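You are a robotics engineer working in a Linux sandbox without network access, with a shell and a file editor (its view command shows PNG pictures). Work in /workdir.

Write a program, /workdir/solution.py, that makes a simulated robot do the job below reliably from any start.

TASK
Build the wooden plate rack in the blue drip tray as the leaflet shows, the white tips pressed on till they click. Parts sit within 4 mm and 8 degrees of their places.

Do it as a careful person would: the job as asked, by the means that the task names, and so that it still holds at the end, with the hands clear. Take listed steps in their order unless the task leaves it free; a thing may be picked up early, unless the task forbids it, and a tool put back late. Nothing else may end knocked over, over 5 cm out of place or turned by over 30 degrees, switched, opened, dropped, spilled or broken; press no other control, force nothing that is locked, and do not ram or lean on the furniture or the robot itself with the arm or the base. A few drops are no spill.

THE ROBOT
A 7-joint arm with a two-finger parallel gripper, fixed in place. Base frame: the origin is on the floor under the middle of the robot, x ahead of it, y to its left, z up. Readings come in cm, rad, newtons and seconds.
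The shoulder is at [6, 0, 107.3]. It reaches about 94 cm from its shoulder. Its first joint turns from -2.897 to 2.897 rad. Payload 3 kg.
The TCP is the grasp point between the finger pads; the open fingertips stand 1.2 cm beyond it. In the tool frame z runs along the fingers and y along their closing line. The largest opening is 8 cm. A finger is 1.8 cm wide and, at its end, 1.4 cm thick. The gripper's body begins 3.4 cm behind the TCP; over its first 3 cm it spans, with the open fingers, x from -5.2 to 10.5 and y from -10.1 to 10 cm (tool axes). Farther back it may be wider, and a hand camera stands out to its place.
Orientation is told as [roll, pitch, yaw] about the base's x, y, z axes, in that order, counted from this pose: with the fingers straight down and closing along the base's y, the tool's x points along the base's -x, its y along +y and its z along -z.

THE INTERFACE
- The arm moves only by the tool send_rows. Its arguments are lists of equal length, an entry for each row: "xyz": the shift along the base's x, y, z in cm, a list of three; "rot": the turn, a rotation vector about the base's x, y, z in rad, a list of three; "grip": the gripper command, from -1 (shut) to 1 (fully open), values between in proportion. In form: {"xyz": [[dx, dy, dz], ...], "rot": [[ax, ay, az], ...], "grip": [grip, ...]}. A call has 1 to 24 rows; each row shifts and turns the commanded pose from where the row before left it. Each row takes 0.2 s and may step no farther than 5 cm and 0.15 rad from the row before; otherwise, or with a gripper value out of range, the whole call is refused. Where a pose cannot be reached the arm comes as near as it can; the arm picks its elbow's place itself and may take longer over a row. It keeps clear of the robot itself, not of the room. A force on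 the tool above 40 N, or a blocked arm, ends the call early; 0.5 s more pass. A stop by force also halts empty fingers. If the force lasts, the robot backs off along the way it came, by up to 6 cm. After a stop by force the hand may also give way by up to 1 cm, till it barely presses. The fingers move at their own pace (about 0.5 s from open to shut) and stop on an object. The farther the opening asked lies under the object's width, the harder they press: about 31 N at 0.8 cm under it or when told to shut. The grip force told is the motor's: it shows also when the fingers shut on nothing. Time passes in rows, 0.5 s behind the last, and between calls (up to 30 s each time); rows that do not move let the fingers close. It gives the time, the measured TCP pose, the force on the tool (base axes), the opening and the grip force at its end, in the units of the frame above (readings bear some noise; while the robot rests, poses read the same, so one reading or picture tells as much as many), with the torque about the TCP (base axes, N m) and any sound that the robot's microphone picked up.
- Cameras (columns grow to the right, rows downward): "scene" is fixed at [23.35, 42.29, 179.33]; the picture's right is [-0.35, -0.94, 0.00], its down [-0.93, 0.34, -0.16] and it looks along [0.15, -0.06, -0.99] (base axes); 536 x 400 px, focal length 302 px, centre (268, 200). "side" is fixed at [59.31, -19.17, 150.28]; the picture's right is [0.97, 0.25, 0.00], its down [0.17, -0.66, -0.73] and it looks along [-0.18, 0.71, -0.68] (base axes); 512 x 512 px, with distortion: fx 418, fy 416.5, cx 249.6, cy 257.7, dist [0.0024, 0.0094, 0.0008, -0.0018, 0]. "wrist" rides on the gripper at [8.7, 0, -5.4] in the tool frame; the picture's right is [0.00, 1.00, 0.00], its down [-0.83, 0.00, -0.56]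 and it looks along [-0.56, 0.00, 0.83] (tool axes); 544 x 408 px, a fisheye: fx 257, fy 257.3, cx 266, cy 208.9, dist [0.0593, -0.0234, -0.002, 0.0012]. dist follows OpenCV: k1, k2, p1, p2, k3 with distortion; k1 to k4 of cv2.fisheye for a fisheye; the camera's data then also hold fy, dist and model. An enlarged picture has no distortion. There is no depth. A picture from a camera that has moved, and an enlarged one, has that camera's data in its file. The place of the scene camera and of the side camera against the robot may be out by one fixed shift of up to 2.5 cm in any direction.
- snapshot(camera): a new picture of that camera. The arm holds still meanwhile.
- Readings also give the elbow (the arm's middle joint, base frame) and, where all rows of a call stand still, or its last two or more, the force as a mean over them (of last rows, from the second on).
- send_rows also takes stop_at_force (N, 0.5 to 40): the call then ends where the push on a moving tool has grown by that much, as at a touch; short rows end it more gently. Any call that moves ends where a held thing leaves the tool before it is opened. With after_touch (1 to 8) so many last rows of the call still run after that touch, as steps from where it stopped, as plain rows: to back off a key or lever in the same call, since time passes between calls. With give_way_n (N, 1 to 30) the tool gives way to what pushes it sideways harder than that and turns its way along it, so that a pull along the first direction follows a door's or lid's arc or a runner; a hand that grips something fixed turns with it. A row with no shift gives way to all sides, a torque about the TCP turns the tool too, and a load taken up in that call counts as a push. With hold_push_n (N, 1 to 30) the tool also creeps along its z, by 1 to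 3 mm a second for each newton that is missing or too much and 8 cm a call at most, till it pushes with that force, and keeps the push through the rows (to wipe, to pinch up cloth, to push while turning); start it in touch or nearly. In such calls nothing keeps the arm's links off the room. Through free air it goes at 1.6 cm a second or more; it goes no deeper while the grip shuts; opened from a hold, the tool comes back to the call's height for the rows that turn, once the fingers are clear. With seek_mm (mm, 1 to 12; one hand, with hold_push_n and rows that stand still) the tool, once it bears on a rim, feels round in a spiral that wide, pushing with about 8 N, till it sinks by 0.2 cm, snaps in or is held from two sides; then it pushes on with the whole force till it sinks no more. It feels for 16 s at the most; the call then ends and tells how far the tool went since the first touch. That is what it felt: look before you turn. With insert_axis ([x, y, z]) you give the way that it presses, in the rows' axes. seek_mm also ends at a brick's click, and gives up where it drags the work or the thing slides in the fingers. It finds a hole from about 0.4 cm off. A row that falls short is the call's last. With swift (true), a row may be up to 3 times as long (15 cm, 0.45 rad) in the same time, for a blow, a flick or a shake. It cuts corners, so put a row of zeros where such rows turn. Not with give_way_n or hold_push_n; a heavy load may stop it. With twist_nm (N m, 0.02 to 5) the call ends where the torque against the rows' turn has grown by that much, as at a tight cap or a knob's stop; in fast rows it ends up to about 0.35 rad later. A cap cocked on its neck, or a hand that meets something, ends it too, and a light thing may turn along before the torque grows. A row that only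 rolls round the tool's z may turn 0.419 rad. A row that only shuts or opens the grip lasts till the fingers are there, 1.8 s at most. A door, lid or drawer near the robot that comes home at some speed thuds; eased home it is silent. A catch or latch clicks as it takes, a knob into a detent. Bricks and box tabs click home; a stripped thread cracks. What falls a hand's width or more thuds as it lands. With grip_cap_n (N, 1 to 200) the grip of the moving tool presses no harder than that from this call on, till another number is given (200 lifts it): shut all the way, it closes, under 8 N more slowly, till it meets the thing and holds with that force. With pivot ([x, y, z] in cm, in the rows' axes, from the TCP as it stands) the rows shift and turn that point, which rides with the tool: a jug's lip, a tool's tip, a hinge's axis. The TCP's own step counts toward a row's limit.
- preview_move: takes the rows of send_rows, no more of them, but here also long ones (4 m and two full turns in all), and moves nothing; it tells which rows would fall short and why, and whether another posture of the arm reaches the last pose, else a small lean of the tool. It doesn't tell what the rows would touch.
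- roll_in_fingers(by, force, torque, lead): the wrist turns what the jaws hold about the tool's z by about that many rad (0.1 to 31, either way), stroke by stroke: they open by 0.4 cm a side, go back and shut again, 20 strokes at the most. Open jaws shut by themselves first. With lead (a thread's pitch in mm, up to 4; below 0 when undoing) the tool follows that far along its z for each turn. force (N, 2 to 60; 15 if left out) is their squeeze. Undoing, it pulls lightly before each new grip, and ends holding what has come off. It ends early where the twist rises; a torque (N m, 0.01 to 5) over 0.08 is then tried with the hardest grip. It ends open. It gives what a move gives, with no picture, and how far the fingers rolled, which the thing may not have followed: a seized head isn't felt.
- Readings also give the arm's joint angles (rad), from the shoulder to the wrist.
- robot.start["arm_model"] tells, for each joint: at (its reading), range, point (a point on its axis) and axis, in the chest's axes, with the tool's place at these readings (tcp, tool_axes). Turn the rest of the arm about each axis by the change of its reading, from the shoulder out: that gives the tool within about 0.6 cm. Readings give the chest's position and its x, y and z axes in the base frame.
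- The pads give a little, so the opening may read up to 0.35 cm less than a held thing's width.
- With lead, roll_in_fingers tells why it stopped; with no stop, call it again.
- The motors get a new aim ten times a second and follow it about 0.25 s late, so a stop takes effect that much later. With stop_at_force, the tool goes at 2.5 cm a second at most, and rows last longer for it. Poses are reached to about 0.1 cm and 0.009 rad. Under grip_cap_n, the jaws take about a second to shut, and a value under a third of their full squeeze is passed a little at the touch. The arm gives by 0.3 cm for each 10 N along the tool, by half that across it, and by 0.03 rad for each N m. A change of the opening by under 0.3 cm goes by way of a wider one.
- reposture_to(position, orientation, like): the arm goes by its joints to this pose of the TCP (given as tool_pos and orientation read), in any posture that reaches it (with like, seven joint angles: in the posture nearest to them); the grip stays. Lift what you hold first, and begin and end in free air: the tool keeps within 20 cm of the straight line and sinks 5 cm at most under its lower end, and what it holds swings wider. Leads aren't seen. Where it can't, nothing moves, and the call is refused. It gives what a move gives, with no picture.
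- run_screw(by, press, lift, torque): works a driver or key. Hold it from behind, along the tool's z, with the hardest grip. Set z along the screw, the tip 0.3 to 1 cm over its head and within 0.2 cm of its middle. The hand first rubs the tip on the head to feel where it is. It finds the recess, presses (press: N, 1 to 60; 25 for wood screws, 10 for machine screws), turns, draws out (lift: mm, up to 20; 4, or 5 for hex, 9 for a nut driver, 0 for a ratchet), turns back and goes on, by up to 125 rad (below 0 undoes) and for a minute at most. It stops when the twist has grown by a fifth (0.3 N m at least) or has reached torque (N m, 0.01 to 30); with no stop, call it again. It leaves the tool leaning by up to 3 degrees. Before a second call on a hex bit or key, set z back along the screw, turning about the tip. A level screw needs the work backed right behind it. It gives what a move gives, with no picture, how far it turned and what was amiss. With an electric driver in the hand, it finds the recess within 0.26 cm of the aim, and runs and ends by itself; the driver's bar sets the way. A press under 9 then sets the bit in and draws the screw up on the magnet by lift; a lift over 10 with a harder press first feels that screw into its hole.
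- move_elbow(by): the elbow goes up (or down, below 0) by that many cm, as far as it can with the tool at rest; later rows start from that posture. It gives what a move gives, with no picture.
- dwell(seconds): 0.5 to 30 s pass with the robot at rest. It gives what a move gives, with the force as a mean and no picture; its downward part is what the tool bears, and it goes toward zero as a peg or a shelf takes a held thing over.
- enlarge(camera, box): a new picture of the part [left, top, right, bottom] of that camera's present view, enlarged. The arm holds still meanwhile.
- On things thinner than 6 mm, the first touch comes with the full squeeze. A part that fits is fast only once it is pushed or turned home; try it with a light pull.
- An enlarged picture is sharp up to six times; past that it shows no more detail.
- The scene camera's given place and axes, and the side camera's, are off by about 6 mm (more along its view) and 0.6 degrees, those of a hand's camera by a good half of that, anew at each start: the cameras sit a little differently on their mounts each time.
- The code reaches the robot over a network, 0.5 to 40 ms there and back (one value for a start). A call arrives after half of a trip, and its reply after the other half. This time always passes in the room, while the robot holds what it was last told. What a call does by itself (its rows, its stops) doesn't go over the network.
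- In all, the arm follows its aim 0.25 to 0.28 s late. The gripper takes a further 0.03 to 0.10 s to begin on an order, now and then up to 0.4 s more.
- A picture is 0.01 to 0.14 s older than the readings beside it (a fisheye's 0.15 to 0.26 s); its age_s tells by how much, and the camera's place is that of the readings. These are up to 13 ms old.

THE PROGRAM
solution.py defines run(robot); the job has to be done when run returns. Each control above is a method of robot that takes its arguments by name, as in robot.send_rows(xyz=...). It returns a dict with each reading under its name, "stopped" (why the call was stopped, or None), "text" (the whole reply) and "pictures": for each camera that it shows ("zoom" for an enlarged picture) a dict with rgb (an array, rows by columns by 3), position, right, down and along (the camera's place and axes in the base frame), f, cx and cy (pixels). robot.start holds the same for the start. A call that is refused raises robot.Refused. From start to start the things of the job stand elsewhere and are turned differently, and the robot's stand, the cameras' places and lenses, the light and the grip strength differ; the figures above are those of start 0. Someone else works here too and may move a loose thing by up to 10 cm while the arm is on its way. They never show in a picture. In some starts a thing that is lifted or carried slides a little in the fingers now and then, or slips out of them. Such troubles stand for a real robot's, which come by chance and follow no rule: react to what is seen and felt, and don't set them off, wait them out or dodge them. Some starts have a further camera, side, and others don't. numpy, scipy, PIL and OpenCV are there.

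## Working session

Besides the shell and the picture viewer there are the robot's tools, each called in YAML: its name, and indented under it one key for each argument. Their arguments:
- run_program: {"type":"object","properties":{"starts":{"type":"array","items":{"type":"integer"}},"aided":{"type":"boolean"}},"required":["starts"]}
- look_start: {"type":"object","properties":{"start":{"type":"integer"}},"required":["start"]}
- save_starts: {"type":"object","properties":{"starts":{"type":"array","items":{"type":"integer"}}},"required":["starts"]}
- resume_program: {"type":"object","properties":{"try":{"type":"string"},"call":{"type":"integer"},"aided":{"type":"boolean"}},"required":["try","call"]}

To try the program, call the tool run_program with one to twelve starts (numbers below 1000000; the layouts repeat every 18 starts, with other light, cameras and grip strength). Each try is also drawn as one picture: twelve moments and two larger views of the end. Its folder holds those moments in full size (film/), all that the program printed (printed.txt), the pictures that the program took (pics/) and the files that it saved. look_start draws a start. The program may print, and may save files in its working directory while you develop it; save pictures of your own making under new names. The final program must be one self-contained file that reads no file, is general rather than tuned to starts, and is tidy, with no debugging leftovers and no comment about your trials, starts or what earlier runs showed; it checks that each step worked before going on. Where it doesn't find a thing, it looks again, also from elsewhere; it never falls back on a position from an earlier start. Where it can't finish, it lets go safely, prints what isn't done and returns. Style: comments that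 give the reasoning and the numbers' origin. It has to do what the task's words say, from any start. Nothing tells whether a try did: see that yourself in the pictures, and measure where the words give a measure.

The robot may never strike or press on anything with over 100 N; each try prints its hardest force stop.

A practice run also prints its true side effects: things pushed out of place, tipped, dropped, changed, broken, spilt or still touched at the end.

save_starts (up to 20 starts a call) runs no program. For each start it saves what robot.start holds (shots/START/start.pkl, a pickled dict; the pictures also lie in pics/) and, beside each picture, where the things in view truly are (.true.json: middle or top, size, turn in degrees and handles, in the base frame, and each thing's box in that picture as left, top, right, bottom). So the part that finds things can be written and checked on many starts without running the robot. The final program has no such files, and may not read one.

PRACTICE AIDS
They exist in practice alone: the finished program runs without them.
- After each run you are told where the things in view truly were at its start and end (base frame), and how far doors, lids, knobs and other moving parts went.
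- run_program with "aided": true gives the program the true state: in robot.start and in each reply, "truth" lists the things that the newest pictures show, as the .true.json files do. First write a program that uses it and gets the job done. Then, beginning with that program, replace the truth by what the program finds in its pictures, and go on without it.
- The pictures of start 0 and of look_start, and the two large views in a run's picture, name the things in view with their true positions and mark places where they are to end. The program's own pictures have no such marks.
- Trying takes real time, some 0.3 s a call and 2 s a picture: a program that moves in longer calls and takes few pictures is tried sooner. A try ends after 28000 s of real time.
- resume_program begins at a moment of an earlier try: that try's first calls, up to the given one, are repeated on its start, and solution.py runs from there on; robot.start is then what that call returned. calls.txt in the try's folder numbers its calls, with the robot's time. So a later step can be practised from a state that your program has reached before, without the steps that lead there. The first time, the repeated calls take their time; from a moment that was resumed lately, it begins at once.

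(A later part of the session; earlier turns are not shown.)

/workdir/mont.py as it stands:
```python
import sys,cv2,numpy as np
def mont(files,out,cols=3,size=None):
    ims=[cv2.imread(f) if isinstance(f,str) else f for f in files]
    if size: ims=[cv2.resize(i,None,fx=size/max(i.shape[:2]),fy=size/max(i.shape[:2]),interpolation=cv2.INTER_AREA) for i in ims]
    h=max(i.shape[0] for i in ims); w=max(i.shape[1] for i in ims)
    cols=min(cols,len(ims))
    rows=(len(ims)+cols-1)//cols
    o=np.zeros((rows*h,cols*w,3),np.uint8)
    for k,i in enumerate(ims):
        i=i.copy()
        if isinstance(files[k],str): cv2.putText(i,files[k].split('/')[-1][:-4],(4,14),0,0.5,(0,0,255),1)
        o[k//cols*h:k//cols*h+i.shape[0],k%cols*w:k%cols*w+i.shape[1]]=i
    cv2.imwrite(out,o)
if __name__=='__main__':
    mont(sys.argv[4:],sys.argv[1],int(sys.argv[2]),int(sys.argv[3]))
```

```bash
cd /workdir; cat src/f_find.py src/g_plan.py
```

```text
# ---------------------------------------------------------------------------------------------
# Finding things

def ramp(values, low, high):
    return np.clip((values - low) / (high - low), 0, 1)


# How well a colour, taken against the bench's, suits a part. Beech is about 0.09 redder than
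# the bench, and white is 0.25 less red and yellow together.
def wooden(c):
    return ramp(c[..., 1], 0.015, 0.065) * ramp(c[..., 2], 0.36, 0.28)  # but no yellow cloth


def whitish(c):
    tint = c[..., 1] + c[..., 2]
    return ramp(tint, -0.04, -0.15) * ramp(tint, -0.6, -0.42) * ramp(c[..., 0], -0.35, -0.15)


def bright(c):
    return np.clip(c[..., 0], -0.7, 0.15) / 0.7 * (np.abs(c[..., 1] + c[..., 2]) < 0.15)


def bare(c):
    return (np.abs(c[..., 1]) < 0.045) & (np.abs(c[..., 2]) < 0.1) & (c[..., 1] + c[..., 2] > -0.13)


def slab_pattern(half_x, half_y):
    """A rectangle that has the colour, between four strips that lack it."""
    def regions(x, y):
        x, y = np.abs(x) - half_x, np.abs(y) - half_y
        return [((x < -0.1) & (y < -0.1), 1.0),
                ((np.abs(x - 0.9) < 0.5) & (y < 0), -0.5), ((np.abs(y - 0.9) < 0.5) & (x < 0), -0.5)]
    return regions


def round_pattern(*bands):
    return lambda x, y: [((np.hypot(x, y) >= low) & (np.hypot(x, y) < high), w) for low, high, w in bands]


def leaflet_pattern(x, y):
    """The white margin along the leaflet's lower edge, with none before it or beside it."""
    along = np.abs(x) < 21.3
    return [(along & (y > 0.2) & (y < 1.4), 1.0), (along & (y < -0.3) & (y > -1.5), -0.7),
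            (~along & (np.abs(x) < 24) & (y > 0) & (y < 1.4), -0.3)]


# Kind: the height of what is looked for, its colour, its pattern, its reach, and the turns to try.
HALF_TURN = np.radians(np.arange(0, 180, 2.0))
PATTERNS = {
    "stand": (STAND_H, wooden, slab_pattern(4.2, 6.8), 9.5, HALF_TURN[::2]),
    "rail": (RAIL_H, wooden, slab_pattern(14.3, 1.1), 16.0, HALF_TURN),
    "foot": (FOOT_H, wooden, slab_pattern(1.0, 9.85), 11.5, HALF_TURN),
    "tip": (1.1, whitish, round_pattern((0, 0.7, 1.0), (1.4, 2.2, -1.3)), 2.4, [0.0]),
    "cup": (CUP_H, bright, round_pattern((0, 2.2, -1.0), (2.45, 2.85, 1.0)), 3.0, [0.0]),
    "leaflet": (0.0, whitish, leaflet_pattern, 24.5, np.radians(np.arange(-30, 31, 1.5))),
}


def candidates(kind, chart, views, bench_colour, known, count):
    """The poses on the chart that best match the kind's pattern, each with its likeness (up to 1)."""
    height, colour, regions, reach, turns = PATTERNS[kind]
    image, seen = chart.lay(views, height, known)
    values = (colour(image - bench_colour) * seen).astype(np.float32)
    n = int(reach / chart.cell)
    x, y = np.meshgrid(*[np.arange(-n, n + 1) * chart.cell] * 2)
    scores = []
    for turn in turns:
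        c, s = np.cos(turn), np.sin(turn)
        kernel = sum(mask * weight / mask.sum() for mask, weight in regions(c * x + s * y, c * y - s * x))
        scores.append(cv2.filter2D(values, -1, kernel.astype(np.float32), borderType=cv2.BORDER_CONSTANT))
    best, which = np.max(scores, 0), np.argmax(scores, 0)
    found = []
    for _ in range(count):
        row, column = np.unravel_index(best.argmax(), best.shape)
        found.append((best[row, column], chart.pose_at(column, row, turns[which[row, column]])))
        cv2.circle(best, (int(column), int(row)), int(1.8 / chart.cell), -1.0, -1)
    return found


def find(kind, chart, views, bench_colour, others, allowed=lambda pose: True):
    """The best thing of this kind on the chart that is none of the others, and its merit."""
    known = [t for t in others if t.kind not in ("tray", "ring")]
    best = None, 0.0
    for likeness, pose in candidates(kind, chart, views, bench_colour, known, 6):
        if likeness <= best[1] or not allowed(pose):
            continue
        # Only its hole and its pins tell which way round a foot lies.
        for turn in (0.0, np.pi) if kind == "foot" else (0.0,):
            lean = Pose(R=rot((-LEAFLET_LEAN * (kind == "leaflet"), 0, 0)))
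            thing = Thing(kind, pose * flat(0, 0, 0, turn) * lean)
            share, count = locate(on_bench(thing, 0.25, 0.012), views, others)
            if count >= 10 and likeness * share > best[1]:
                best = thing, likeness * share
    return best


class Bench:
    """The bench's colour, and a map of where its top is free of anything but the job's parts."""

    def __init__(self, tray, views):
        self.top = tray.pose.p[2]
        self.chart = Chart(tray.pose * flat(0, -2, 0), 58, 33, 0.25)
        image, seen = Chart(self.chart.frame, 28, 16, 0.5).lay(views, 0.0, [tray])
        self.colour = np.median(image[seen], 0)
        self.room = self.plain = None

    def map(self, views, things):
        """Notes for each cell how far it is to the bench's edge, the leaflet or a cloth."""
        parts = [t for t in things if t.kind != "leaflet"]
        image, seen = self.chart.lay(views, 0.0, parts)
        hidden = np.any([self.chart.shade(parts, view.camera.p, 0.0) for view in views], 0)
        free = np.where(seen, bare(image - self.colour), hidden).astype(np.uint8)
        self.plain = cv2.blur(free.astype(np.float32), (21, 21))
        # Specks as small as a tip are no clutter, and neither is the hem round a known part.
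        free = cv2.morphologyEx(free, cv2.MORPH_OPEN, cv2.getStructuringElement(cv2.MORPH_ELLIPSE, (7, 7)))
        free = cv2.morphologyEx(free, cv2.MORPH_CLOSE, cv2.getStructuringElement(cv2.MORPH_ELLIPSE, (15, 15)))
        labels = cv2.connectedComponents(free)[1]
        free = labels == labels[len(labels) // 2, labels.shape[1] // 2]
        self.room = cv2.distanceTransform(np.pad(free, 1).astype(np.uint8), cv2.DIST_L2, 3)[1:-1, 1:-1] * self.chart.cell

    def covered(self, things):
        """The cells under these things."""
        return self.chart.shade(things, self.chart.frame.p + 1e4 * UP, 0.0)

    def gaps(self, cells):
        """How far each cell is from the nearest of these."""
        return cv2.distanceTransform((~cells).astype(np.uint8), cv2.DIST_L2, 3) * self.chart.cell

    def read(self, grid, points):
        column, row = np.moveaxis(np.rint(self.chart.cells(points)).astype(int), -1, 0)
        return grid[np.clip(row, 0, len(grid) - 1), np.clip(column, 0, grid.shape[1] - 1)]

    def bears(self, pose):
        """Whether there is mostly bench round this place, and not a cloth, the floor or the leaflet."""
        return self.plain is None or self.read(self.plain, pose.p) > 0.5


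def brightness_along(thing, views, others, heights):
    """The median brightness on a rod's axis at these heights, wherever it shows."""
    found = []
    for view in views:
        points = thing.pose(np.outer(heights, UP))
        seen = view.shows(points)
        for other in others:
            if other is not thing and other.kind in ("dowel", "peg", "cup"):
                seen &= ~blocked(other.pose.local(view.camera.p), other.pose.local(points), other.solids[0], 0.1)
        found += list(view.sample(view.project(points)[None])[0, seen])
    return np.median(found, 0) if found else np.full(3, np.nan)


# ---------------------------------------------------------------------------------------------
# Choosing grips

WIDTHS = {"foot": 2.0, "rail": 2.2, "dowel": 1.0, "peg": 1.0, "tip": 1.6, "cup": 5.6, "ring": 2 * RING_R}
# Leaning the hand outward lengthens the reach by about 2 cm for each 0.1 rad.
TILTS = (0.0, 0.12, -0.12, 0.25, -0.25, 0.38, -0.38, 0.5, -0.5, 0.62, -0.62, 0.75)


class Grip:
    """The tool's pose in a part's frame, the width that it closes on, and how much it is disliked."""

    def __init__(self, point, yaw, tilt, width, cost=0.0, floor=None):
        self.pose = hand_pose(point, yaw, tilt)
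        if floor is not None:  # the fingertips' lowest corner stays at this height
            self.pose.p[2] = floor + 1.2 * np.cos(tilt) + 0.9 * abs(np.sin(tilt))
        self.width, self.cost = width, cost + 4 * abs(tilt) + 0.5 * (tilt != 0)


@functools.lru_cache(None)
def grips(kind):
    """All ways to hold a kind of part, the best first."""
    found, width = [], WIDTHS[kind]
    for tilt in TILTS:
        if kind == "foot":
            # The fingertips must stay over the tray's wall, which stands 1.2 over its floor.
            found += [Grip((0, y, 0), yaw, tilt, width, 0.25 * abs(y), floor=1.42)
                      for y in (0, -2, 2, -4, 4, -6) for yaw in (np.pi / 2, -np.pi / 2)]
            # The middle pin is over the foot's centre of mass and can be held from any side.
            # The back pin is the last resort for a foot that is otherwise out of reach.
            found += [Grip((0, y, 0), yaw, tilt, 0.8, cost, floor=FOOT_H + 0.15)
                      for y, cost in ((FRONT_PIN_Y, 3.0), (BACK_PIN_Y, 20.0))
                      for yaw in np.radians(np.arange(0, 360, 22.5))]
        elif kind == "rail":
            found += [Grip((x, 0, 0), 0, tilt, width, 0.3 * abs(x), floor=0.35) for x in (0, 2, -2, 4, -4, 6, -6)]
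        elif kind == "tip":
            found.append(Grip((0, 0, 0), 0, tilt, width, floor=0.2))
        elif kind == "ring":
            found.append(Grip((0, 0, 0), 0, tilt, width, 10 * abs(tilt), floor=TRAY_FLOOR + 0.18))
        else:
            height = {"dowel": DOWEL_H - 1.4, "peg": PEG_H - SPIGOT_H - 1.0, "cup": CUP_H - 1.1}[kind]
            found.append(Grip((0, 0, height), 0, tilt, width))
    return sorted(found, key=lambda grip: grip.cost)


def alike(kind, pose):
    """The poses in which a part is just the same as in this one."""
    turns = 24 if kind in ROUND else 2 if kind == "rail" else 1
    return [pose * flat(0, 0, 0, 2 * np.pi * k / turns) for k in range(turns)]


class Site:
    """What is in the hand's way round one place."""

    def __init__(self, arm, bench, things, part, pose, reserve):
        self.arm, self.bench, self.part, self.reserve = arm, bench, part, reserve
        # The ring takes the tray along, and all that stands in it.
        along, change = part.home.family() if part.kind == "ring" else [], pose * part.pose.inv()
        points = np.vstack([change(t.points()) if t in along else t.points() for t in things if t is not part])
        apart = np.linalg.norm((points - pose.p)[:, :2], axis=1)
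        self.points = points[apart < 14 + part.size + 0.6 * (points[:, 2] - bench.top)]

    def judge(self, hand, width, part_pose):
        """The cost of this pose of the hand (inf if it won't do), and the opening to use there.

        All things stand on the bench, so a hand that is clear here is also clear straight above.
        """
        high = Pose((*hand.p[:2], self.bench.top + 26), hand.R)
        slack = min(self.arm.slack(hand), self.arm.slack(high) + 0.5)
        if slack < 0.4 + 2 * self.reserve or not self.arm.can_twist(hand, 0.1 + self.reserve / 2):
            return np.inf, None
        local = hand.local(self.points)
        own = hand.local(part_pose(surface(self.part.kind)))
        body = hand_solids(width)[1]
        free = min(min(distance_to(local, s), distance_to(own, s) + 0.2) for s in body)
        free = min(free, hand(corners_of(body))[:, 2].min() - self.bench.top - 1.5)
        if free < 0.15 + self.reserve:
            return np.inf, None
        cost = 1.5 * max(1.6 - free, 0) + 0.6 * max(3.0 - slack, 0) + 0.15 * abs(self.arm.twist(hand))
        local = local[(np.abs(local[:, 0]) < 2.0) & (np.abs(local[:, 1]) < 8)]
        best = np.inf, None
        for play in (0.9, 0.6, 0.4, 0.25):
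            opening = min(width + 2 * play, 8.0)
            # The fingers sweep all the way from this opening to the part.
            fingers = hand_solids(opening)[0] + hand_solids(width)[0]
            gap = min(play, min(distance_to(local, s) for s in fingers))
            if gap >= self.reserve - 0.15:
                best = min(best, (cost + 3 * max(0.6 - gap, 0) + 0.3 * (0.9 - play), opening))
        return best

    def best(self, grip, pose):
        """The cheapest (cost, hand, opening) for this grip on the part at this pose."""
        found = np.inf, None, None
        for same in alike(self.part.kind, pose):
            cost, opening = self.judge(same * grip.pose, grip.width, same)
            if cost < found[0]:
                found = cost, same * grip.pose, opening
        return found


def choose_grip(kind, stops, limit=np.inf):
    """The cheapest grip that serves at all stops, each a (site, pose of the part).

    Returns its cost, the grip, and the hand and the opening at the first stop.
    """
    best = limit, None, None, None
    for grip in grips(kind):
        cost, first = grip.cost, None
        for site, pose in stops:
            if cost < best[0]:
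                extra, *hand_and_opening = site.best(grip, pose)
                cost, first = cost + extra, first or hand_and_opening
        if cost < best[0]:
            best = cost, grip, *first
    return best
```

```bash
cd /workdir; cat src/h_eyes.py src/i_hands.py
```

```text
# ---------------------------------------------------------------------------------------------
# What is where

# The share of a model's edge points that lie on an edge is 0.4 to 0.9 where the thing is, and
# under 0.25 on other things. A find's merit is that share times its pattern's likeness.
MATCH, MERIT = 0.33, 0.2
LOOSE = ("stand", "rail", "foot", "cup", "tip")


class Scene:
    """The things on the bench, as far as the hand camera has shown them."""

    def __init__(self, robot, arm):
        self.robot, self.arm = robot, arm
        self.mount = Mount(arm.pose, robot.start["pictures"]["wrist"])
        self.things, self.tray, self.ring, self.bench = [], None, None, None

    def all(self, *kinds):
        return [t for t in self.things if t.kind in kinds]

    def snapshot(self):
        picture = self.robot.snapshot(camera="wrist")["pictures"]["wrist"]
        return View(picture, self.mount, self.arm.pose.p, self.arm.width)

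    def enlarge(self, points):
        """An enlarged picture of the square round these points."""
        whole = self.robot.start["pictures"]["wrist"]
        size = np.array(whole["rgb"].shape[1::-1])
        pixels = np.clip(to_pixels(whole, (self.arm.pose * self.mount.true).local(points)), 0, size)
        half = np.clip(np.ptp(pixels, axis=0).max() / 2, 45, size[1] / 2)
        middle = np.clip((pixels.min(0) + pixels.max(0)) / 2, half, size - half)
        corners = [int(v) for v in (*(middle - half), *(middle + half))]
        picture = self.robot.enlarge(camera="wrist", box=corners)["pictures"]["zoom"]
        return View(picture, self.mount, self.arm.pose.p, self.arm.width)

    def station(self, target, height, tilt=0.3, twist=0.0):
        """The hand's pose from which the camera, this high over the target, looks at it."""
        pose = hand_pose((0, 0, 0), self.arm.bearing(target) + twist, tilt)
        camera = pose * self.mount.true
        pose = pose.shifted(target + camera.R[:, 2] * height / camera.R[2, 2] - camera.p)
        while self.arm.slack(pose) < 3 and self.arm.radius(pose.p) > 40:
            pose = pose.shifted(-self.arm.outward(pose.p))
        return pose

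    def view_from(self, pose):
        """A picture from a pose that, like the present one, is high over all things."""
        if not self.arm.move(pose, rest=3):
            raise Trouble("the arm was stopped on its way to look")
        return self.snapshot()

    def sight_tray(self):
        """The tray's rough pose: from the first pictures, else by looking round."""
        arm, pictures = self.arm, self.robot.start["pictures"]
        # As a first guess, the bench is some 30 cm under the hand.
        level = flat(*arm.shoulder[:2], arm.pose.p[2] - 31)
        views = [View(pictures["wrist"], self.mount, arm.pose.p, arm.width), View(pictures["scene"])]
        sightings = sorted(filter(None, (rough_tray(v, level, 110) for v in views)), key=lambda s: -s[0])
        aims = [s[1].p for s in sightings] + [
            (level * flat(0, 0, 0, arm.bearing(arm.pose.p) + turn))((70, 0, 0)) for turn in (0, -0.7, -1.4, 0.7)]
        for aim in aims:
            view = self.view_from(self.station(aim, 42))
            seen = rough_tray(view, flat(*aim), 50)
            if seen and seen[0] > 0.3:
                if np.linalg.norm(seen[1].p - aim) > 8:
                    view = self.view_from(self.station(seen[1].p, 42))
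                    seen = rough_tray(view, flat(*seen[1].p), 40) or seen
                pose = seen[1]
                return view, pose * flat(0, 0, 0, np.pi * (pose.R[:, 1] @ arm.outward(pose.p) < 0))
        raise Trouble("the tray is not to be seen")

    def survey(self):
        """Finds the bench's height, calibrates the camera and finds all parts."""
        first, rough = self.sight_tray()
        views = [first] + [self.view_from(self.station(rough((x, -2, 0)), 38)) for x in (-28, 28)]
        views += [self.view_from(self.station(rough((0, -12, 1)), 30, tilt, twist))
                  for twist, tilt in ((-1.5, 0.45), (1.5, 0.45), (3.0, 0.1))]
        # The sight lines to the tray's middle meet at its true height.
        across, aims = [], []
        for view in views:
            seen = rough_tray(view, flat(*rough.p), 30)
            if seen and seen[0] > 0.4:
                way = unit(seen[1].p + UP - view.camera.p)
                across.append(np.eye(3) - np.outer(way, way))
                aims.append(across[-1] @ view.camera.p)
        middle = np.linalg.solve(sum(across, 0.01 * np.eye(3)), sum(aims, 0.01 * (rough.p + UP)))
        tray = self.tray = Thing("tray", Pose(middle - UP, rough.R))
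        search(Freedom([tray], tray.pose, (0.8, 0.8, 0.8, 0, 0, 0)), views, [])
        for widths in ((0.9, 0.6, 0.4), (0.4, 0.25, 0.15, 0.08)):
            share = fit([Freedom([tray], tray.pose, (1, 1, 1, 0, 0, 0.05))], views, [], self.mount, widths)[tray][0]
        if share < MATCH:
            raise Trouble("the tray's outline does not fit")
        self.mount.doubt = 0.2
        rings = [Thing("ring", tray.pose * flat(0, 0, 0, turn) * flat(0, RING_Y, 0)) for turn in (0, np.pi)]
        shares = [locate(on_bench(ring, 0.05, 0), views, [tray])[0] for ring in rings]
        tray.pose = tray.pose * flat(0, 0, 0, np.pi * np.argmax(shares))
        self.ring = Thing("ring", tray.pose * flat(0, RING_Y, 0), tray)
        self.things, self.bench = [tray, self.ring], Bench(tray, views)

        for kind in ("leaflet", "stand", "stand", "rail", "rail", "foot", "foot", "cup", "tip", "tip"):
            if kind == "tip" and self.bench.plain is None:
                self.bench.map(views, self.things)
            self.add(kind, views)
        self.calibrate()
        self.fill_stands(views)
        self.bench.map(views, self.things)

    def add(self, kind, views):
        """Finds one more thing of a kind; if need be in further pictures, which join the views."""
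        for x, y in ((None, None), (-32, 10), (32, 10), (-22, -18), (22, -18), (0, 5)):
            if x is not None:
                views.append(self.view_from(self.station(self.tray.pose((x, y, 0)), 36, 0.15)))
            thing, merit = find(kind, self.bench.chart, views, self.bench.colour, self.things, self.bench.bears)
            if merit > (0.15 if kind == "cup" else MERIT):
                return self.things.append(thing)
        if kind != "leaflet":
            raise Trouble(f"a {kind} is not to be seen")

    def calibrate(self):
        """Fits the camera's mount to close-ups of a rail's holes, taken from four sides."""
        rails = self.all("rail")
        aim = min((r.pose.p for r in rails), key=lambda p: np.linalg.norm(p - self.tray.pose.p))
        near = aim + [(x, y, 2) for x in (-10, 10) for y in (-10, 10)]
        views = []
        for twist, tilt in ((3.0, 0.1), (1.5, 0.45), (0.0, 0.0), (-1.5, 0.45)):
            if self.arm.move(self.station(aim, 27, tilt, twist), rest=3):
                views.append(self.enlarge(near))
        level = Freedom(rails + [self.tray], self.tray.pose, (0, 0, 0.5, 0, 0, 0))
        each = [on_bench(t, 0.5, 0.03) for t in rails] + [on_bench(self.tray, 0.5, 0.03, [self.ring])]
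        scores = fit([level] + each, views, self.things, self.mount, (0.2, 0.12, 0.08, 0.04, 0.03, 0.03))
        if max(scores[rail][0] for rail in rails) < 0.45:
            raise Trouble("the hand camera's calibration does not fit")
        self.bench.top = self.tray.pose.p[2]
        for thing in self.things:
            thing.pose = thing.pose.raised(self.bench.top - thing.pose.p[2])
        self.bench.chart.frame.p[2] = self.bench.top

    def fill_stands(self, views):
        """Notes the rods in the stands' holes. The two darkest are the pegs."""
        rods = [Thing("dowel", stand.pose * flat(x, y, STAND_FLOOR), stand)
                for stand in self.all("stand") for x, y in STAND_HOLES]
        shades = [brightness_along(rod, views, rods, np.arange(4, 8.2, 0.5))[0] for rod in rods]
        for rank, k in enumerate(np.argsort(shades)):
            self.things.append(Thing("peg" if rank < 2 else "dowel", rods[k].pose, rods[k].home))
            rods[k].settle_on(None)

    def measure(self, thing, views, shift=0.15):
        """Fits a standing thing's pose near where it was. If it does not match, it keeps the old one."""
        old = thing.pose
        # The tray's own outline is soft; its ring and the parts in it have sharper edges.
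        helpers = [t for t in thing.family() if thing is self.tray and t.kind in ("ring", "foot", "rail")]
        share, count = locate(on_bench(thing, shift, 0.6 * shift / thing.size, helpers), views, self.things)
        if share < MATCH or count < 12:
            thing.move_to(old)
        return share, count

    def follow(self, thing, views):
        """Finds a loose thing anew within 13 cm of where it was. True if it is found."""
        others = [t for t in self.things if t is self.ring or t not in thing.family()]
        if thing is self.tray:
            seen = rough_tray(views[-1], flat(*thing.pose.p), 34)
            if not seen or seen[0] < 0.2:
                return False
            old, pose = thing.pose, seen[1]
            thing.move_to(pose * flat(0, 0, 0, np.pi * (pose.R[:, 0] @ old.R[:, 0] < 0)))
            if max(self.measure(thing, views, shift)[0] for shift in (0.8, 0.3)) < MATCH:
                thing.move_to(old)
                return False
            return True
        half = 13 + PATTERNS[thing.kind][3]
        chart = Chart(flat(*thing.pose.p[:2], self.bench.top), half, half, 0.2)
        found, merit = find(thing.kind, chart, views, self.bench.colour, others,
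                            lambda pose: np.linalg.norm(pose.p - thing.pose.p) < 13 and self.bench.bears(pose))
        if merit < (0.15 if thing.kind == "cup" else MERIT):
            return False
        # A stand looks the same turned half round, but its rods don't: take the nearer way.
        flipped = thing.kind != "foot" and found.pose.R[:, 0] @ thing.pose.R[:, 0] < 0
        thing.move_to(found.pose * flat(0, 0, 0, np.pi * flipped))
        return True

    def refresh(self, view):
        """Checks the loose things that the view shows well. Returns those that were moved or are gone."""
        changed = []
        for thing in [t for t in self.all("tray", *LOOSE) if t.home is None and t is not self.arm.held]:
            ray = thing.pose(thing.middle) - view.camera.p
            if np.linalg.norm(ray) > 42 or not view.shows(thing.corners()).any():
                continue
            old = thing.pose
            share, count = self.measure(thing, [view], 0.1)
            whole = count > 0.55 * len(thing.edges(old.local(view.camera.p))[0])
            if share >= MATCH or not whole:
                thing.move_to(old)  # measuring is left to a look that is aimed at the thing
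            else:
                self.follow(thing, [view])
                changed.append(thing)
        return changed


# ---------------------------------------------------------------------------------------------
# Picking and placing

class Place:
    """Where a part is to go. pose() follows its hosts; depth is how far it sinks into them."""

    def __init__(self, name, kind, hosts, pose, depth):
        self.name, self.kind, self.hosts, self.pose, self.depth = name, kind, hosts, pose, depth
        self.part = None


def upright(pose):
    """The least turn that stands a pose upright."""
    lean = np.cross(pose.R[:, 2], UP)
    return rot(unit(lean) * np.arctan2(np.linalg.norm(lean), pose.R[2, 2]))


GIVE = 0.03  # cm along the tool for each N, from the data sheet


class Hands:
    """Takes parts and puts them down, by sight and by touch."""

    def __init__(self, robot):
        self.robot = robot
        self.arm = Arm(robot)
        self.scene = Scene(robot, self.arm)

    def site(self, part, pose, things=None, reserve=0.25):
        """A plan keeps some room in reserve, for a grip that comes out a little off."""
        return Site(self.arm, self.scene.bench, things or self.scene.things, part, pose, reserve)

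    def plan(self, part, *poses, limit=np.inf):
        """choose_grip for a part that is to be held at all these poses."""
        return choose_grip(part.kind, [(self.site(part, pose), pose) for pose in poses], limit)

    # ----- moving

    def hang(self, hand):
        """How far the hand, or what it holds, reaches under the TCP."""
        arm = self.arm
        points = corners_of(sum(hand_solids(arm.opening), []))
        if arm.held:
            points = np.vstack([points, arm.seat(corners_of(arm.held.solids))])
        return -(points @ hand.R[2]).min()

    def above(self, hand):
        """The pose over this one at which the hand and its load pass over all things."""
        tops = [t.corners()[:, 2].max() for t in self.scene.things if t.kind != "leaflet" and t is not self.arm.held]
        top = max(tops + [self.scene.bench.top + STAND_FLOOR + PEG_H])
        return hand.raised(max(top + self.hang(hand) + 2.5 - hand.p[2], 0))

    def travel(self, goal):
        """Goes up, across and to rest over the goal; nearer the robot, if reach or leaflet demand it."""
        arm = self.arm
        start, end = self.above(arm.pose), self.above(goal)
        leaflet = np.vstack([t.points()[::3] for t in self.scene.all("leaflet")] + [np.zeros((0, 3))])
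        solids = hand_solids(arm.opening)[1]
        if arm.held:
            load = arm.seat(corners_of(arm.held.solids))
            solids = solids + [box(*np.stack([load.min(0), load.max(0)], 1).ravel())]
        for inset in (0, 6, 12, 20):
            stops = [start] + [p.shifted(-inset * arm.outward(p.p)) for p in (start, end) if inset] + [end]
            way = [p for a, b in zip(stops, stops[1:]) for p in arm.route(a, b)]
            if all(arm.slack(p) > 0.3 and min(distance_to(p.local(leaflet), s) for s in solids) > 1.0
                   for p in way[:-1]):
                break
        # The arm follows 0.25 s late and so cuts corners: it is to be clear before it turns off.
        if start.p[2] > arm.pose.p[2] + 0.5:
            stops = [start] + stops
        if not arm.move(*stops, rest=3):
            raise Trouble(f"the arm was stopped on its way ({arm.reply['stopped']})")

    def feel_down(self, goal, force, fine):
        """Goes to the goal and gives up at a touch; over the last `fine` cm at 1 cm a second."""
        arm = self.arm
        if arm.pose.p[2] - goal.p[2] > fine + 0.3 and not arm.move(goal.raised(fine), step=0.5, stop_at_force=force):
            return False
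        return arm.move(goal, step=0.2, rest=1, stop_at_force=force)

    # ----- picking

    def sight(self, part, view):
        """Measures a part that is to be picked. False if it isn't where it was."""
        scene = self.scene
        if part.home and part.home.kind in ("stand", "tray"):
            scene.measure(part.home, [view])
        share, count = scene.measure(part, [view], 0.1 if part.home else 0.2)
        note("sight", part.kind, share, count)
        return share >= MATCH and count >= 12

    def reach_for(self, part, goal):
        """Brings the open hand over the part, for a grip that also serves at goal()."""
        arm, scene = self.arm, self.scene
        for _ in range(5):
            _, grip, hand, opening = self.plan(part, part.pose, goal())
            if grip is None:
                raise Trouble(f"there is no way to take the {part.kind}")
            before, arm.opening = part.pose, opening
            self.travel(hand)
            view = scene.snapshot()
            scene.refresh(view)
            seen, moved = self.sight(part, view), np.abs(part.corners() - before(corners_of(part.solids))).max() > 1.5
            if seen and not moved:
                hand = part.pose * before.inv() * hand
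                if np.isfinite(self.site(part, part.pose, reserve=0).judge(hand, grip.width, part.pose)[0]):
                    return grip, hand
            elif not moved:
                self.look_for(part)
        raise Trouble(f"the {part.kind} does not stay in sight")

    def grasp(self, part, goal):
        """Closes the fingers on the part. Returns its seat in them."""
        arm = self.arm
        grip, hand = self.reach_for(part, goal)
        opening = arm.opening
        note("pick", part.kind, grip.pose.p, hand_angles(grip.pose), opening, arm.slack(hand), arm.twist(hand))
        near = hand.raised(part.corners()[:, 2].max() + 2.4 - hand.p[2])
        if not (arm.move(self.above(hand), near, step=2.0, rest=1) and arm.trim(near, 0.08)):
            raise Trouble(f"the hand touched something over the {part.kind}")
        # The jolt of starting can pass for a touch; a real one comes again at the same height.
        height = np.inf
        while not self.feel_down(hand, 5, 0.6):
            note("touch", hand.local(arm.pose.p), arm.reply["contact_force"])
            if arm.pose.p[2] > height - 0.3:
                raise Trouble(f"the hand touched something on its way to the {part.kind}")
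            height = arm.pose.p[2]
        arm.grip(0.0)
        note("grip", arm.width, arm.reply["grasp_force"], arm.reply["contact_force"], hand.local(arm.pose.p))
        if abs(arm.width - grip.width + 0.1) > 0.35:
            arm.grip(opening)
            raise Trouble(f"the fingers did not close on the {part.kind}")
        # The fingers have centred the part between them.
        seat = arm.pose.inv() * part.pose
        seat.p[1] = hand.local(part.pose.p)[1]
        return seat

    def pick(self, part, goal):
        seat = self.grasp(part, goal)
        part.settle_on(None)
        self.arm.hold(part, seat)

    def look_for(self, part):
        """Looks round for a part, or for what it stands in, that is not where it was."""
        scene, root = self.scene, part
        while root.home:
            root = root.home
        self.travel(self.arm.pose)
        views = []
        for twist in (0.0, 1.2, -1.2):
            views.append(scene.view_from(scene.station(root.pose.p, 34, 0.2, twist)))
            if scene.follow(root, views):
                return note("followed", root.kind, root.pose.p)
        raise Trouble(f"the {root.kind} is not to be seen")

    # ----- placing

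    def check_seat(self, views):
        """Measures how the held part sits in the fingers: as gripped, slid down, or also turned."""
        arm, part = self.arm, self.arm.held
        tool, results = views[-1].tool, []
        level = Pose(tool.p, tool.R @ rot((0, hand_angles(tool)[1], 0)).T)  # its z points down
        # One camera hardly tells depth, so a freer fit has to match clearly better to be believed.
        for spread, penalty in (((0.08, 0.03, 0.08, 0.005, 0.01, 0.01), 0.0),
                                ((0.08, 0.03, 0.6, 0.005, 0.01, 0.01), 0.06),
                                ((0.5, 0.03, 0.7, 0.005, 0.12, 0.01), 0.12)):
            part.pose = tool * arm.seat
            share, count = locate(Freedom([part], level, spread), views, self.scene.things)
            results.append((share - penalty, tool.inv() * part.pose))
        share, seat = max(results, key=lambda result: result[0])
        note("seat", part.kind, [(r[0], r[1].p - arm.seat.p, rotvec(r[1].R @ arm.seat.R.T)[1]) for r in results], count)
        arm.hold(part, seat if share > MATCH else arm.seat)

    def present_grip(self):
        grip = Grip((0, 0, 0), 0, 0, self.arm.width + 0.1)
        grip.pose = self.arm.seat.inv()
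        return grip

    def hand_for(self, pose):
        """The best pose of the hand that puts the held part there, and the opening to let go with."""
        part = self.arm.held
        _, hand, opening = self.site(part, pose, reserve=0).best(self.present_grip(), pose)
        if hand is None:
            raise Trouble(f"the {part.kind} cannot be put down as it is held")
        return hand, opening

    def aim(self, pose):
        """The pose of the hand nearest to the present one that puts the held part there."""
        arm, part = self.arm, self.arm.held
        now = arm.pose * arm.seat
        if part.kind in ROUND:
            pose = Pose(pose.p, pose.R @ rot(UP * Pose(R=pose.R.T @ upright(now) @ now.R).yaw))
        else:
            pose = max(alike(part.kind, pose), key=lambda p: p.R[:, 0] @ now.R[:, 0])
        return pose * arm.seat.inv()

    def measure_hosts(self, place, views):
        """True if all that the part is to go into shows where it was."""
        shares = []
        for host in place.hosts:
            old = host.pose
            shares.append(self.scene.measure(host, views, 0.1))
            note("host", host.kind, shares[-1], old.local(host.pose.p), rotvec(old.R.T @ host.pose.R))
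        return all(share >= MATCH or count < 12 for share, count in shares)

    def carry_to(self, place):
        """Brings the held part over its place, as that lies now. Returns the opening to let go with."""
        scene = self.scene
        for _ in range(4):
            before = place.pose()
            hand, opening = self.hand_for(before)
            self.travel(hand)
            view = scene.snapshot()
            scene.refresh(view)
            if np.linalg.norm(place.pose().p - before.p) > 1.0:
                continue
            if place.hosts and place.hosts[0].home:  # each push shifts the light tray a little
                scene.measure(scene.tray, [view])
            if self.measure_hosts(place, [view]):
                return opening
            self.look_for(place.hosts[0])
        raise Trouble(f"the place of the {place.name} does not stay in sight")

    def line_up(self, place):
        """Measures part and place close together. Returns the hand's pose with the part seated."""
        arm, scene, part = self.arm, self.scene, self.arm.held
        # From 2 cm over the mouth, the camera sees past the part's lower end into it.
        over = self.aim(place.pose()).raised(place.depth + 2.0)
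        first = Pose((*over.p[:2], arm.pose.p[2]), over.R) if arm.pose.p[2] > over.p[2] else arm.pose.raised(over.p[2] - arm.pose.p[2])
        if not arm.move(first, over, step=2.0, rest=3):
            raise Trouble(f"the {part.kind} touched something over its place")
        near = np.vstack([part.corners(), place.pose()([(x, y, 0) for x in (-2.5, 2.5) for y in (-2.5, 2.5)])])
        views = [scene.snapshot() if part.kind in ("foot", "rail") else scene.enlarge(near)]
        self.check_seat(views)
        if not self.measure_hosts(place, views):
            raise Trouble(f"the place of the {place.name} is not where it was")
        return self.aim(place.pose())

    def push(self, hand, force):
        """Lowers the part till it bears with this force. Returns how far it stays over its seat."""
        arm = self.arm
        self.feel_down(hand.raised(-0.7 - 2 * GIVE * force), force, 9)
        note("down", force, arm.pose.p - hand.p, arm.reply["contact_force"], rotvec(arm.pose.R @ hand.R.T))
        return arm.pose.p[2] - hand.p[2]

    def feel_round(self, radius):
        """Bears on the rim with some 7 N and goes round a small circle, so that the part drops in."""
        middle = self.arm.pose.raised(-7 * GIVE)
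        circle = [middle.shifted(radius * np.array([np.cos(a), np.sin(a), 0])) for a in np.arange(11) * np.pi / 5]
        self.arm.move(*circle, middle, rest=1)

    def insert(self, hand, place, radius):
        """Sets the part into its place. True if it is home."""
        arm = self.arm
        mouth = hand.raised(place.depth + 0.4)
        arm.move(mouth, step=0.8, rest=1)
        arm.trim(mouth, 0.06)
        note("mouth", mouth.local(arm.pose.p), rotvec(arm.pose.R @ mouth.R.T), arm.reply["contact_force"])
        if not place.depth:
            return abs(self.push(hand, 4)) < 0.6
        # A foot that misses its channel stands 0.4 high on a rib; the others stay higher still.
        home = 0.25 if place.kind == "foot" else 0.45
        arm.sounds = ""
        short = self.push(hand, 10)
        if short > home:
            self.feel_round(radius)
            short = self.push(hand, 14)
        if place.kind == "tip":
            for force in (16, 24, 34):
                if "snap" not in arm.sounds and short > -0.9:
                    short = self.push(hand, force)
            return "snap" in arm.sounds
        return -0.8 < short < home  # deeper than that, it has gone past its place

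    def put(self, place):
        """Puts the held part at the place and lets go."""
        arm, part = self.arm, self.arm.held
        opening = self.carry_to(place)
        if not any(self.insert(self.line_up(place), place, radius) for radius in (0.12, 0.2, 0.3)):
            raise Trouble(f"the {place.name} did not go in")
        pose = self.aim(place.pose()) * arm.seat
        if arm.reply["contact_force"][2] > 5:
            arm.move(arm.pose.raised(GIVE * arm.reply["contact_force"][2]))
        arm.hold(None)
        arm.grip(opening)
        part.pose = pose
        part.settle_on(place.hosts[0] if place.hosts else None)
        self.travel(arm.pose)
```

```bash
cd /workdir; cat src/j_job.py dbg.py ed.py lab.py; ls runs | tail -20
```

```text
# ---------------------------------------------------------------------------------------------
# The job

def on(host, x, y, z):
    """A pose that follows the host."""
    return lambda: host.pose * flat(x, y, z)


class Job(Hands):
    def __init__(self, robot):
        super().__init__(robot)
        self.places = []
        self.tray_home = None  # where the tray stood before it was drawn nearer

    # ----- making room

    def spots(self, part, taken):
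        """Places at which a part can be set aside, the handiest first. Cells in `taken` stay free."""
        scene, bench = self.scene, self.scene.bench
        if part.kind in ("dowel", "peg"):
            for stand, (x, y) in itertools.product(scene.all("stand"), STAND_HOLES):
                pose = on(stand, x, y, STAND_FLOOR)
                if all(np.linalg.norm(rod.pose.p - pose().p) > 1 for rod in stand.riders) and not bench.read(taken, pose().p):
                    yield Place(part.kind, part.kind, [stand], pose, STAND_H - STAND_FLOOR)
            return
        taken = taken | bench.covered([t for t in scene.things if t is not part and t.kind != "leaflet"])
        gaps = bench.gaps(taken)
        _, half, _ = part.solids[0]
        radius = half[:2].min()
        spine = np.linspace(-1, 1, 13)[:, None] * (*(half[:2] - 0.6 * radius) * (half[:2] > radius), 0)
        grid = bench.chart.points(0)[::4, ::4].reshape(-1, 3)
        distance = np.linalg.norm(grid - part.pose.p, axis=1)
        stretch = np.maximum(np.linalg.norm((grid - self.arm.shoulder)[:, :2], axis=1) - 72, 0)
        yaws = np.radians([0] if part.kind in ROUND else np.arange(0, 180 if part.kind == "rail" else 360, 7.5))
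        yaws, costs = yaws + scene.tray.pose.yaw, []
        for yaw in yaws:
            points = grid[:, None] + spine @ rot(UP * yaw).T
            edge, gap = (bench.read(m, points).min(1) - radius for m in (bench.room, gaps))
            cost = 0.1 * distance + 0.4 * stretch + np.maximum(2.6 - gap, 0) + np.maximum(2.0 - edge, 0)
            costs.append(np.where((edge > 0.8) & (gap > 0.8), cost, np.inf))
        costs = np.array(costs)
        for _ in range(60):
            turn, cell = np.unravel_index(costs.argmin(), costs.shape)
            if not np.isfinite(costs[turn, cell]):
                return
            yield Place(part.kind, part.kind, [], functools.partial(flat, *grid[cell], yaws[turn]), 0.0)
            costs[np.ix_(np.abs(wrap(yaws - yaws[turn])) < 0.35, np.linalg.norm(grid - grid[cell], axis=1) < 5)] = np.inf

    def find_spot(self, part, goal, taken):
        """A spot that the part can be brought to, and from there on to the goal."""
        found = []
        for spot in self.spots(part, self.scene.bench.covered([]) if taken is None else taken):
            pose = spot.pose()
            if part is self.arm.held:
                cost = self.site(part, pose, reserve=0.1).best(self.present_grip(), pose)[0]
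            else:
                cost = self.plan(part, part.pose, pose)[0]
            if np.isfinite(cost):
                cost += self.plan(part, pose, goal or pose)[0]
            if np.isfinite(cost):
                found.append((cost + 0.5 * len(found), spot))
                if len(found) == 4:
                    break
        if not found:
            raise Trouble(f"there is no room to set the {part.kind} aside")
        note("spot", part.kind, [f[0] for f in found])
        return min(found, key=lambda f: f[0])[1]

    def set_aside(self, part, goal=None, taken=None):
        spot = self.find_spot(part, goal, taken)
        if part is not self.arm.held:
            self.pick(part, spot.pose)
        self.put(spot)

    def free_up(self, part):
        """Sets aside the neighbour that keeps the hand from the part."""
        scene = self.scene
        movable = [t for t in scene.all("foot", "rail", "dowel", "peg", "tip", "cup") if t is not part and not self.is_built_in(t)]
        for other in sorted(movable, key=lambda t: np.linalg.norm(t.pose.p - part.pose.p))[:4]:
            site = self.site(part, part.pose, [t for t in scene.things if t is not other])
            if choose_grip(part.kind, [(site, part.pose)])[1] and self.plan(other, other.pose)[1]:
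                return self.set_aside(other, taken=scene.bench.gaps(scene.bench.covered([part])) < 7)
        raise Trouble(f"there is no way to take the {part.kind}")

    def sweep(self, shift):
        """The cells that the tray passes over on a shift, and the loose things that are in its way."""
        tray, bench = self.scene.tray, self.scene.bench
        swept = bench.covered([Thing("tray", tray.pose.shifted(k * shift)) for k in np.linspace(0, 1, 6)])
        gaps, before = bench.gaps(swept), bench.gaps(bench.covered([tray]))
        # A finger has to fit between the tray and a loose rail. What gets no nearer is not in the way.
        return swept, [t for t in self.scene.all(*LOOSE) if t.home is None and bench.read(gaps, t.points()).min()
                       < min(2.0 if t.kind == "rail" else 0.6, bench.read(before, t.points()).min() - 0.3)]

    def plan_shift(self, needs):
        """The shift of the tray that makes the needs, each (kind, pose), easiest to reach; or None."""
        scene, tray = self.scene, self.scene.tray
        fixed = [t for t in scene.things if t.kind in ("tray", "leaflet", "stand") or t.home]
        start, best = tray.pose, (np.inf, None)
        for y, x in itertools.product(-np.arange(12.0), (0, -2, 2, -4, 4)):
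            shift = start.R @ (x, y, 0)
            # Sliding is a step that can fail, so it has to save about 0.3 rad of tilt at each need.
            cost = (3 + 0.3 * np.hypot(x, y)) * bool(x or y)
            if cost >= best[0]:
                continue
            swept, in_way = self.sweep(shift)
            if shift.any() and ((scene.bench.room[swept] == 0).mean() > 0.01 or any(t.kind == "stand" for t in in_way)):
                continue
            cost += 4 * len(in_way)
            tray.move_to(start.shifted(shift))
            for kind, pose in needs:
                pose = pose.shifted(shift)
                cost += choose_grip(kind, [(self.site(Thing(kind, pose), pose, fixed), pose)])[0]
            tray.move_to(start)
            if cost < best[0]:
                best = cost, shift
        note("shift", best)
        return best[1]

    def slide_tray(self, shift):
        """Clears the way and slides the tray over the bench, holding it by its ring."""
        arm, scene, tray = self.arm, self.scene, self.scene.tray
        swept, in_way = self.sweep(shift)
        for thing in in_way:
            self.set_aside(thing, taken=scene.bench.gaps(swept) < 1.3)
        before = tray.pose
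        self.grasp(scene.ring, lambda: scene.ring.pose.shifted(shift))
        start = arm.pose
        if np.linalg.norm(tray.pose.p - before.p) < 1.0:
            # The laden tray slides with about 5 N, so 15 N means that it has met something.
            arm.move(start.shifted(shift), step=0.5, rest=1, stop_at_force=15)
        note("slid", arm.pose.p - start.p, shift, arm.reply["contact_force"])
        tray.move_to(tray.pose.shifted((arm.pose.p - start.p) * (1, 1, 0)))
        arm.grip(8.0)
        self.travel(arm.pose)
        if not self.sight(scene.ring, scene.snapshot()):
            self.look_for(tray)

    def make_room(self, place):
        """Draws the tray nearer if the place, or a dowel's in a rail, is hard to reach."""
        pose = place.pose()
        needs = [(place.kind, pose)]
        if place.kind == "rail":
            needs += [("dowel", pose * flat(x, 0, RAIL_H - RAIL_HOLE)) for x in (DOWEL_XS[0], DOWEL_XS[-1])]
        shift = self.plan_shift(needs)
        if shift is not None and shift.any():
            self.tray_home = self.scene.tray.pose.p if self.tray_home is None else self.tray_home
            self.slide_tray(shift)

    def return_tray(self):
        """Pushes the tray back to 3 cm from where it stood; the front holes stay in easy reach there."""
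        if self.tray_home is not None:
            way = self.tray_home - self.scene.tray.pose.p
            if np.linalg.norm(way) > 4:
                self.slide_tray(way - 3 * unit(way))
            self.tray_home = None

    # ----- one part

    def is_built_in(self, part):
        return any(part is place.part for place in self.places)

    def choose(self, place):
        """The free part that is easiest to bring to the place, and whether one grip will do."""
        free = [t for t in self.scene.all(place.kind) if not self.is_built_in(t)]
        goal, tray = place.pose(), self.scene.tray.pose.p
        # Of two rails, the one next to the tray goes first: that frees the way for the tray.
        costs = [self.plan(t, t.pose, goal)[0] + (1.0 if t.kind == "rail" else 0.05) * np.linalg.norm(
            np.cross(t.pose.p - tray, t.pose.R[:, 0]) if t.kind == "rail" else t.pose.p - goal.p) for t in free]
        if np.isfinite(min(costs)):
            return free[np.argmin(costs)], True
        return min(free, key=lambda t: self.plan(t, t.pose)[0]), False

    def bring(self, place):
        arm = self.arm
        if arm.held:  # after a failed try, a fresh grip gives a known seat
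            self.set_aside(arm.held, place.pose())
        goal = place.pose()
        if place.name == "back rail" or not np.isfinite(self.plan(Thing(place.kind, goal), goal)[0]):
            self.make_room(place)
        part, at_once = self.choose(place)
        if not at_once and not self.plan(part, part.pose)[1]:
            self.free_up(part)
            part, at_once = self.choose(place)
        if not at_once:
            self.set_aside(part, place.pose())
        self.pick(part, place.pose)
        self.put(place)
        self.check(part, place)
        place.part = part

    def check(self, part, place):
        view = self.scene.snapshot()
        old = part.pose
        r = locate(Freedom([part], part.pose, (0.1, 0.1, 0.3, 0.01, 0.01, 0.005)), [view], self.scene.things)
        note("after", r, old.local(part.pose.p), rotvec(old.R.T @ part.pose.R))
        part.pose = old
        share, count = self.scene.measure(part, [view], 0.08)
        if part.kind in ROUND:  # its hole tells its place better than the picture does
            part.pose = old
        if share < MATCH:
            raise Trouble(f"the {place.name} does not show in its place")

    def attempt(self, step, *arguments):
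        """Does a step; after trouble it goes clear and tries again."""
        for tries_left in (3, 2, 1, 0):
            try:
                return step(*arguments)
            except Trouble as trouble:
                print(f"Trouble: {trouble}.")
                note("TROUBLE", trouble)
                if not tries_left:
                    raise
                self.travel(self.arm.pose)

    # ----- the leaflet's steps

    def install(self, name, kind, hosts, pose, depth):
        place = Place(name, kind, hosts, pose, depth)
        note("=====", place.name, self.arm.reply["clock"])
        self.places.append(place)
        self.attempt(self.bring, place)
        return place.part

    def build(self):
        self.scene.survey()
        tray, ring = self.scene.tray, self.scene.ring
        feet = {side: self.install(f"{side} foot", "foot", [tray], on(tray, x, 0, TRAY_FLOOR), 1.2)
                for side, x in (("left", -FOOT_X), ("right", FOOT_X))}

        def across(y):
            left, right = (foot.pose((0, y, FOOT_H)) for foot in feet.values())
            return flat(*(left + right) / 2, np.arctan2(*(right - left)[1::-1]))

        rails = {row: self.install(f"{row} rail", "rail", list(feet.values()), functools.partial(across, y), PIN_H)
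                 for row, y in (("front", FRONT_PIN_Y), ("back", BACK_PIN_Y))}
        for row in ("back", "front"):
            for k, x in enumerate(DOWEL_XS):
                self.install(f"dowel {k + 1} of the {row} rail", "dowel", [rails[row]],
                             on(rails[row], x, 0, RAIL_H - RAIL_HOLE), RAIL_HOLE)
            self.attempt(self.return_tray)
        pegs = {side: self.install(f"{side} peg", "peg", [foot], on(foot, 0, FOOT_HOLE_Y, FOOT_H - FOOT_HOLE), FOOT_HOLE)
                for side, foot in feet.items()}
        for side, peg in pegs.items():
            self.install(f"{side} tip", "tip", [peg], on(peg, 0, 0, PEG_H - SPIGOT_H), SPIGOT_H)
        self.install("cup", "cup", [tray], on(ring, 0, 0, TRAY_FLOOR), RING_TOP - TRAY_FLOOR)

import time, pickle, traceback, os
np.set_printoptions(precision=2,suppress=True,linewidth=250)
def _f(x):
    if isinstance(x,(float,np.floating)): return f'{x:.2f}'
    if isinstance(x,np.ndarray): return '['+' '.join(f'{v:.3f}' if abs(v)<.1 else f'{v:.2f}' for v in x.ravel())+']'
    if isinstance(x,(list,tuple)): return '('+' '.join(_f(v) for v in x)+')'
    return str(x)
LOG=open('notes.txt','w')
def note(*a): LOG.write(f'{Spy.n:3d} '+' '.join(_f(x) for x in a)+'\n'); LOG.flush()
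class Spy:
    n=0; views=[]; job=None; recs=[]; truth={}
    def __init__(s,r): s.r=r; s.start=r.start; s.Refused=r.Refused
    def flush(s):
        for n,v in Spy.views:
            sc=Spy.job.scene; im=np.ascontiguousarray(v.picture['rgb'][:,:,::-1]).copy()
            for t in sc.things:
                P,_=visible_edges(t,v,sc.things)
                for u,w in v.project(t.pose(P)): cv2.circle(im,(int(round(u*16)),int(round(w*16))),8,(0,0,255),-1,cv2.LINE_AA,4)
            cv2.imwrite(f'o{n:04d}.jpg',im)
            Spy.recs.append((n,v.picture,v.tool.p,v.opening,(sc.mount.told.p,sc.mount.told.R,sc.mount.true.p,sc.mount.true.R),[(t.kind,t.pose.p,t.pose.R,sc.things.index(t.home) if t.home in sc.things else -1) for t in sc.things],sc.things.index(sc.arm.held) if sc.arm.held in sc.things else -1))
        Spy.views=[]
    def __getattr__(s,k):
        f=getattr(s.r,k)
        def g(**kw):
            if k not in('snapshot','enlarge'): s.flush()
            Spy.n+=1; r=f(**kw)
            if r.get('stopped') and 'as much as was asked' not in r['stopped']: note('   stopped:',r['stopped'],r['width'],r['tool_pos'])
            if r.get('truth') is not None and k in('snapshot','enlarge'): Spy.truth[Spy.n]=r['truth']
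            extra=set(r)-{'stopped','text','clock','tool_pos','orientation','contact_force','torque','width','grasp_force','joint angles','elbow','pictures','chest position','chest axes','mean force','truth'}
            extra={x for x in extra if not x.startswith(('joints allow','stopped in row'))} if k not in('snapshot','enlarge') else 0
            if extra: note('   extra',{k:r[k] for k in extra})
            return r
        return g
_vi=View.__init__
def _init(s,*a,**k):
    _vi(s,*a,**k)
    if s.mount and Spy.n: Spy.views.append((Spy.n,s))
View.__init__=_init
def run(robot):
    t0=time.time(); spy=Spy(robot); job=Spy.job=Job(spy)
    try: job.build()
    except Slipped as e:
        arm,sc=job.arm,job.scene; part=arm.held; note('SLIPPED',part.kind,part.pose.p,arm.reply['text'][-400:]); print('SLIPPED',part.kind,Spy.n); arm.hold(None); sc.things.remove(part); at=np.array([*part.pose.p[:2],sc.bench.top]); arm.grip(3); job.travel(arm.pose)
        for tw in (0,1.3,-1.3): sc.view_from(sc.station(at,34,.2,tw))
    except Exception: traceback.print_exc(limit=-3,file=LOG); print(traceback.format_exc(limit=-1))
    spy.flush(); pickle.dump(Spy.truth,open('truth.pkl','wb')); pickle.dump(Spy.recs,open('recs.pkl','wb')); LOG.flush()
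    print('done',sum(p.part is not None for p in job.places),'real',round(time.time()-t0),'cpu',round(time.process_time()))
def sub(p,a,b):
    p='/workdir/src/'+p if not p.startswith('/') else p
    s=open(p).read(); assert s.count(a)==1,(p,s.count(a),a); open(p,'w').write(s.replace(a,b))
import pickle,json,sys,glob,time
exec(''.join(open(f).read() for f in sorted(glob.glob('/workdir/src/*.py'))))
from mont import mont
def truth(s):
    th={}
    for f in glob.glob(f'/workdir/shots/{s%18}/pics/*.true.json'):
        for t in json.load(open(f))['things']: th[(t['name'],tuple(t['centre']))]=t
    return list(th.values())
def load(s,run='009'):
    log,w,p,o=pickle.load(open(glob.glob(f'/workdir/runs/{"009" if s<9 else "010"}_start{s}/log.pkl')[0],'rb'))
    m=Mount(hand_pose(p,o[2],o[1],o[0]),w)
    return m,[View(pic,m,tcp,width) for pic,tcp,width in log]
def bgr(v): return np.ascontiguousarray(v.picture['rgb'][:,:,::-1])
np.set_printoptions(precision=3,suppress=True,linewidth=200)
def overlay(v,things,others=None,k=1):
    im=bgr(v).copy()
    if k!=1: im=cv2.resize(im,None,fx=k,fy=k,interpolation=cv2.INTER_CUBIC)
    for t in things:
        P,_=visible_edges(t,v,others if others is not None else things)
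        for u,w in (v.project(t.pose(P))+.5)*k-.5: cv2.circle(im,(int(round(u*16)),int(round(w*16))),10,(0,0,255),-1,cv2.LINE_AA,4)
    return im
def true_things(s):
    o=[]
    for t in truth(s):
        k=t['name'].split()[-1]
        o.append(Thing(k,flat(*t['centre'][:2],t['foot_top_z'][0],np.radians(t['yaw']))))
    return o
def calibrated(s):
    m,V=load(s); T=true_things(s); tray=[t for t in T if t.kind=='tray'][0]
    fit([Freedom([tray],tray.pose,(1,1,1,0,0,.03))],V[:3]+V[3::2],[],m,(0.6,.4,.3,.15,.08))
    R=[t for t in T if t.kind=='rail']
    for t in R: t.pose=t.pose.raised(tray.pose.p[2]-74)
    fit([Freedom(R+[tray],tray.pose,(0,0,1,0,0,0))]+[on_bench(t,1,.05) for t in R+[tray]],V[4::2],T,m,(.2,.12,.08,.04,.03,.03))
    m.doubt=.2
    return m,V,tray
def recs(run):
    out={}
    for n,pic,p,op,(a,b,c,d),T,h in pickle.load(open(glob.glob(f'/workdir/runs/{run}/recs.pkl')[0],'rb')):
        m=Mount.__new__(Mount); m.told=Pose(a,b); m.true=Pose(c,d); m.doubt=.2
        K=[Thing(k,Pose(q,R)) for k,q,R,_ in T]
        for t,x in zip(K,T):
            if x[3]>=0: t.settle_on(K[x[3]])
        out[n]=(View(pic,m,p,op),K,K[h] if h>=0 else None)
    return out
010_start14
010_start15
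010_start16
010_start17
010_start9
011_start13
011_start15
011_start9
012_start13
012_start15
013_start13
014_start13
014_start15
014_start4
015_start10
015_start12
015_start15
015_start3
015_start6
015_start8
```

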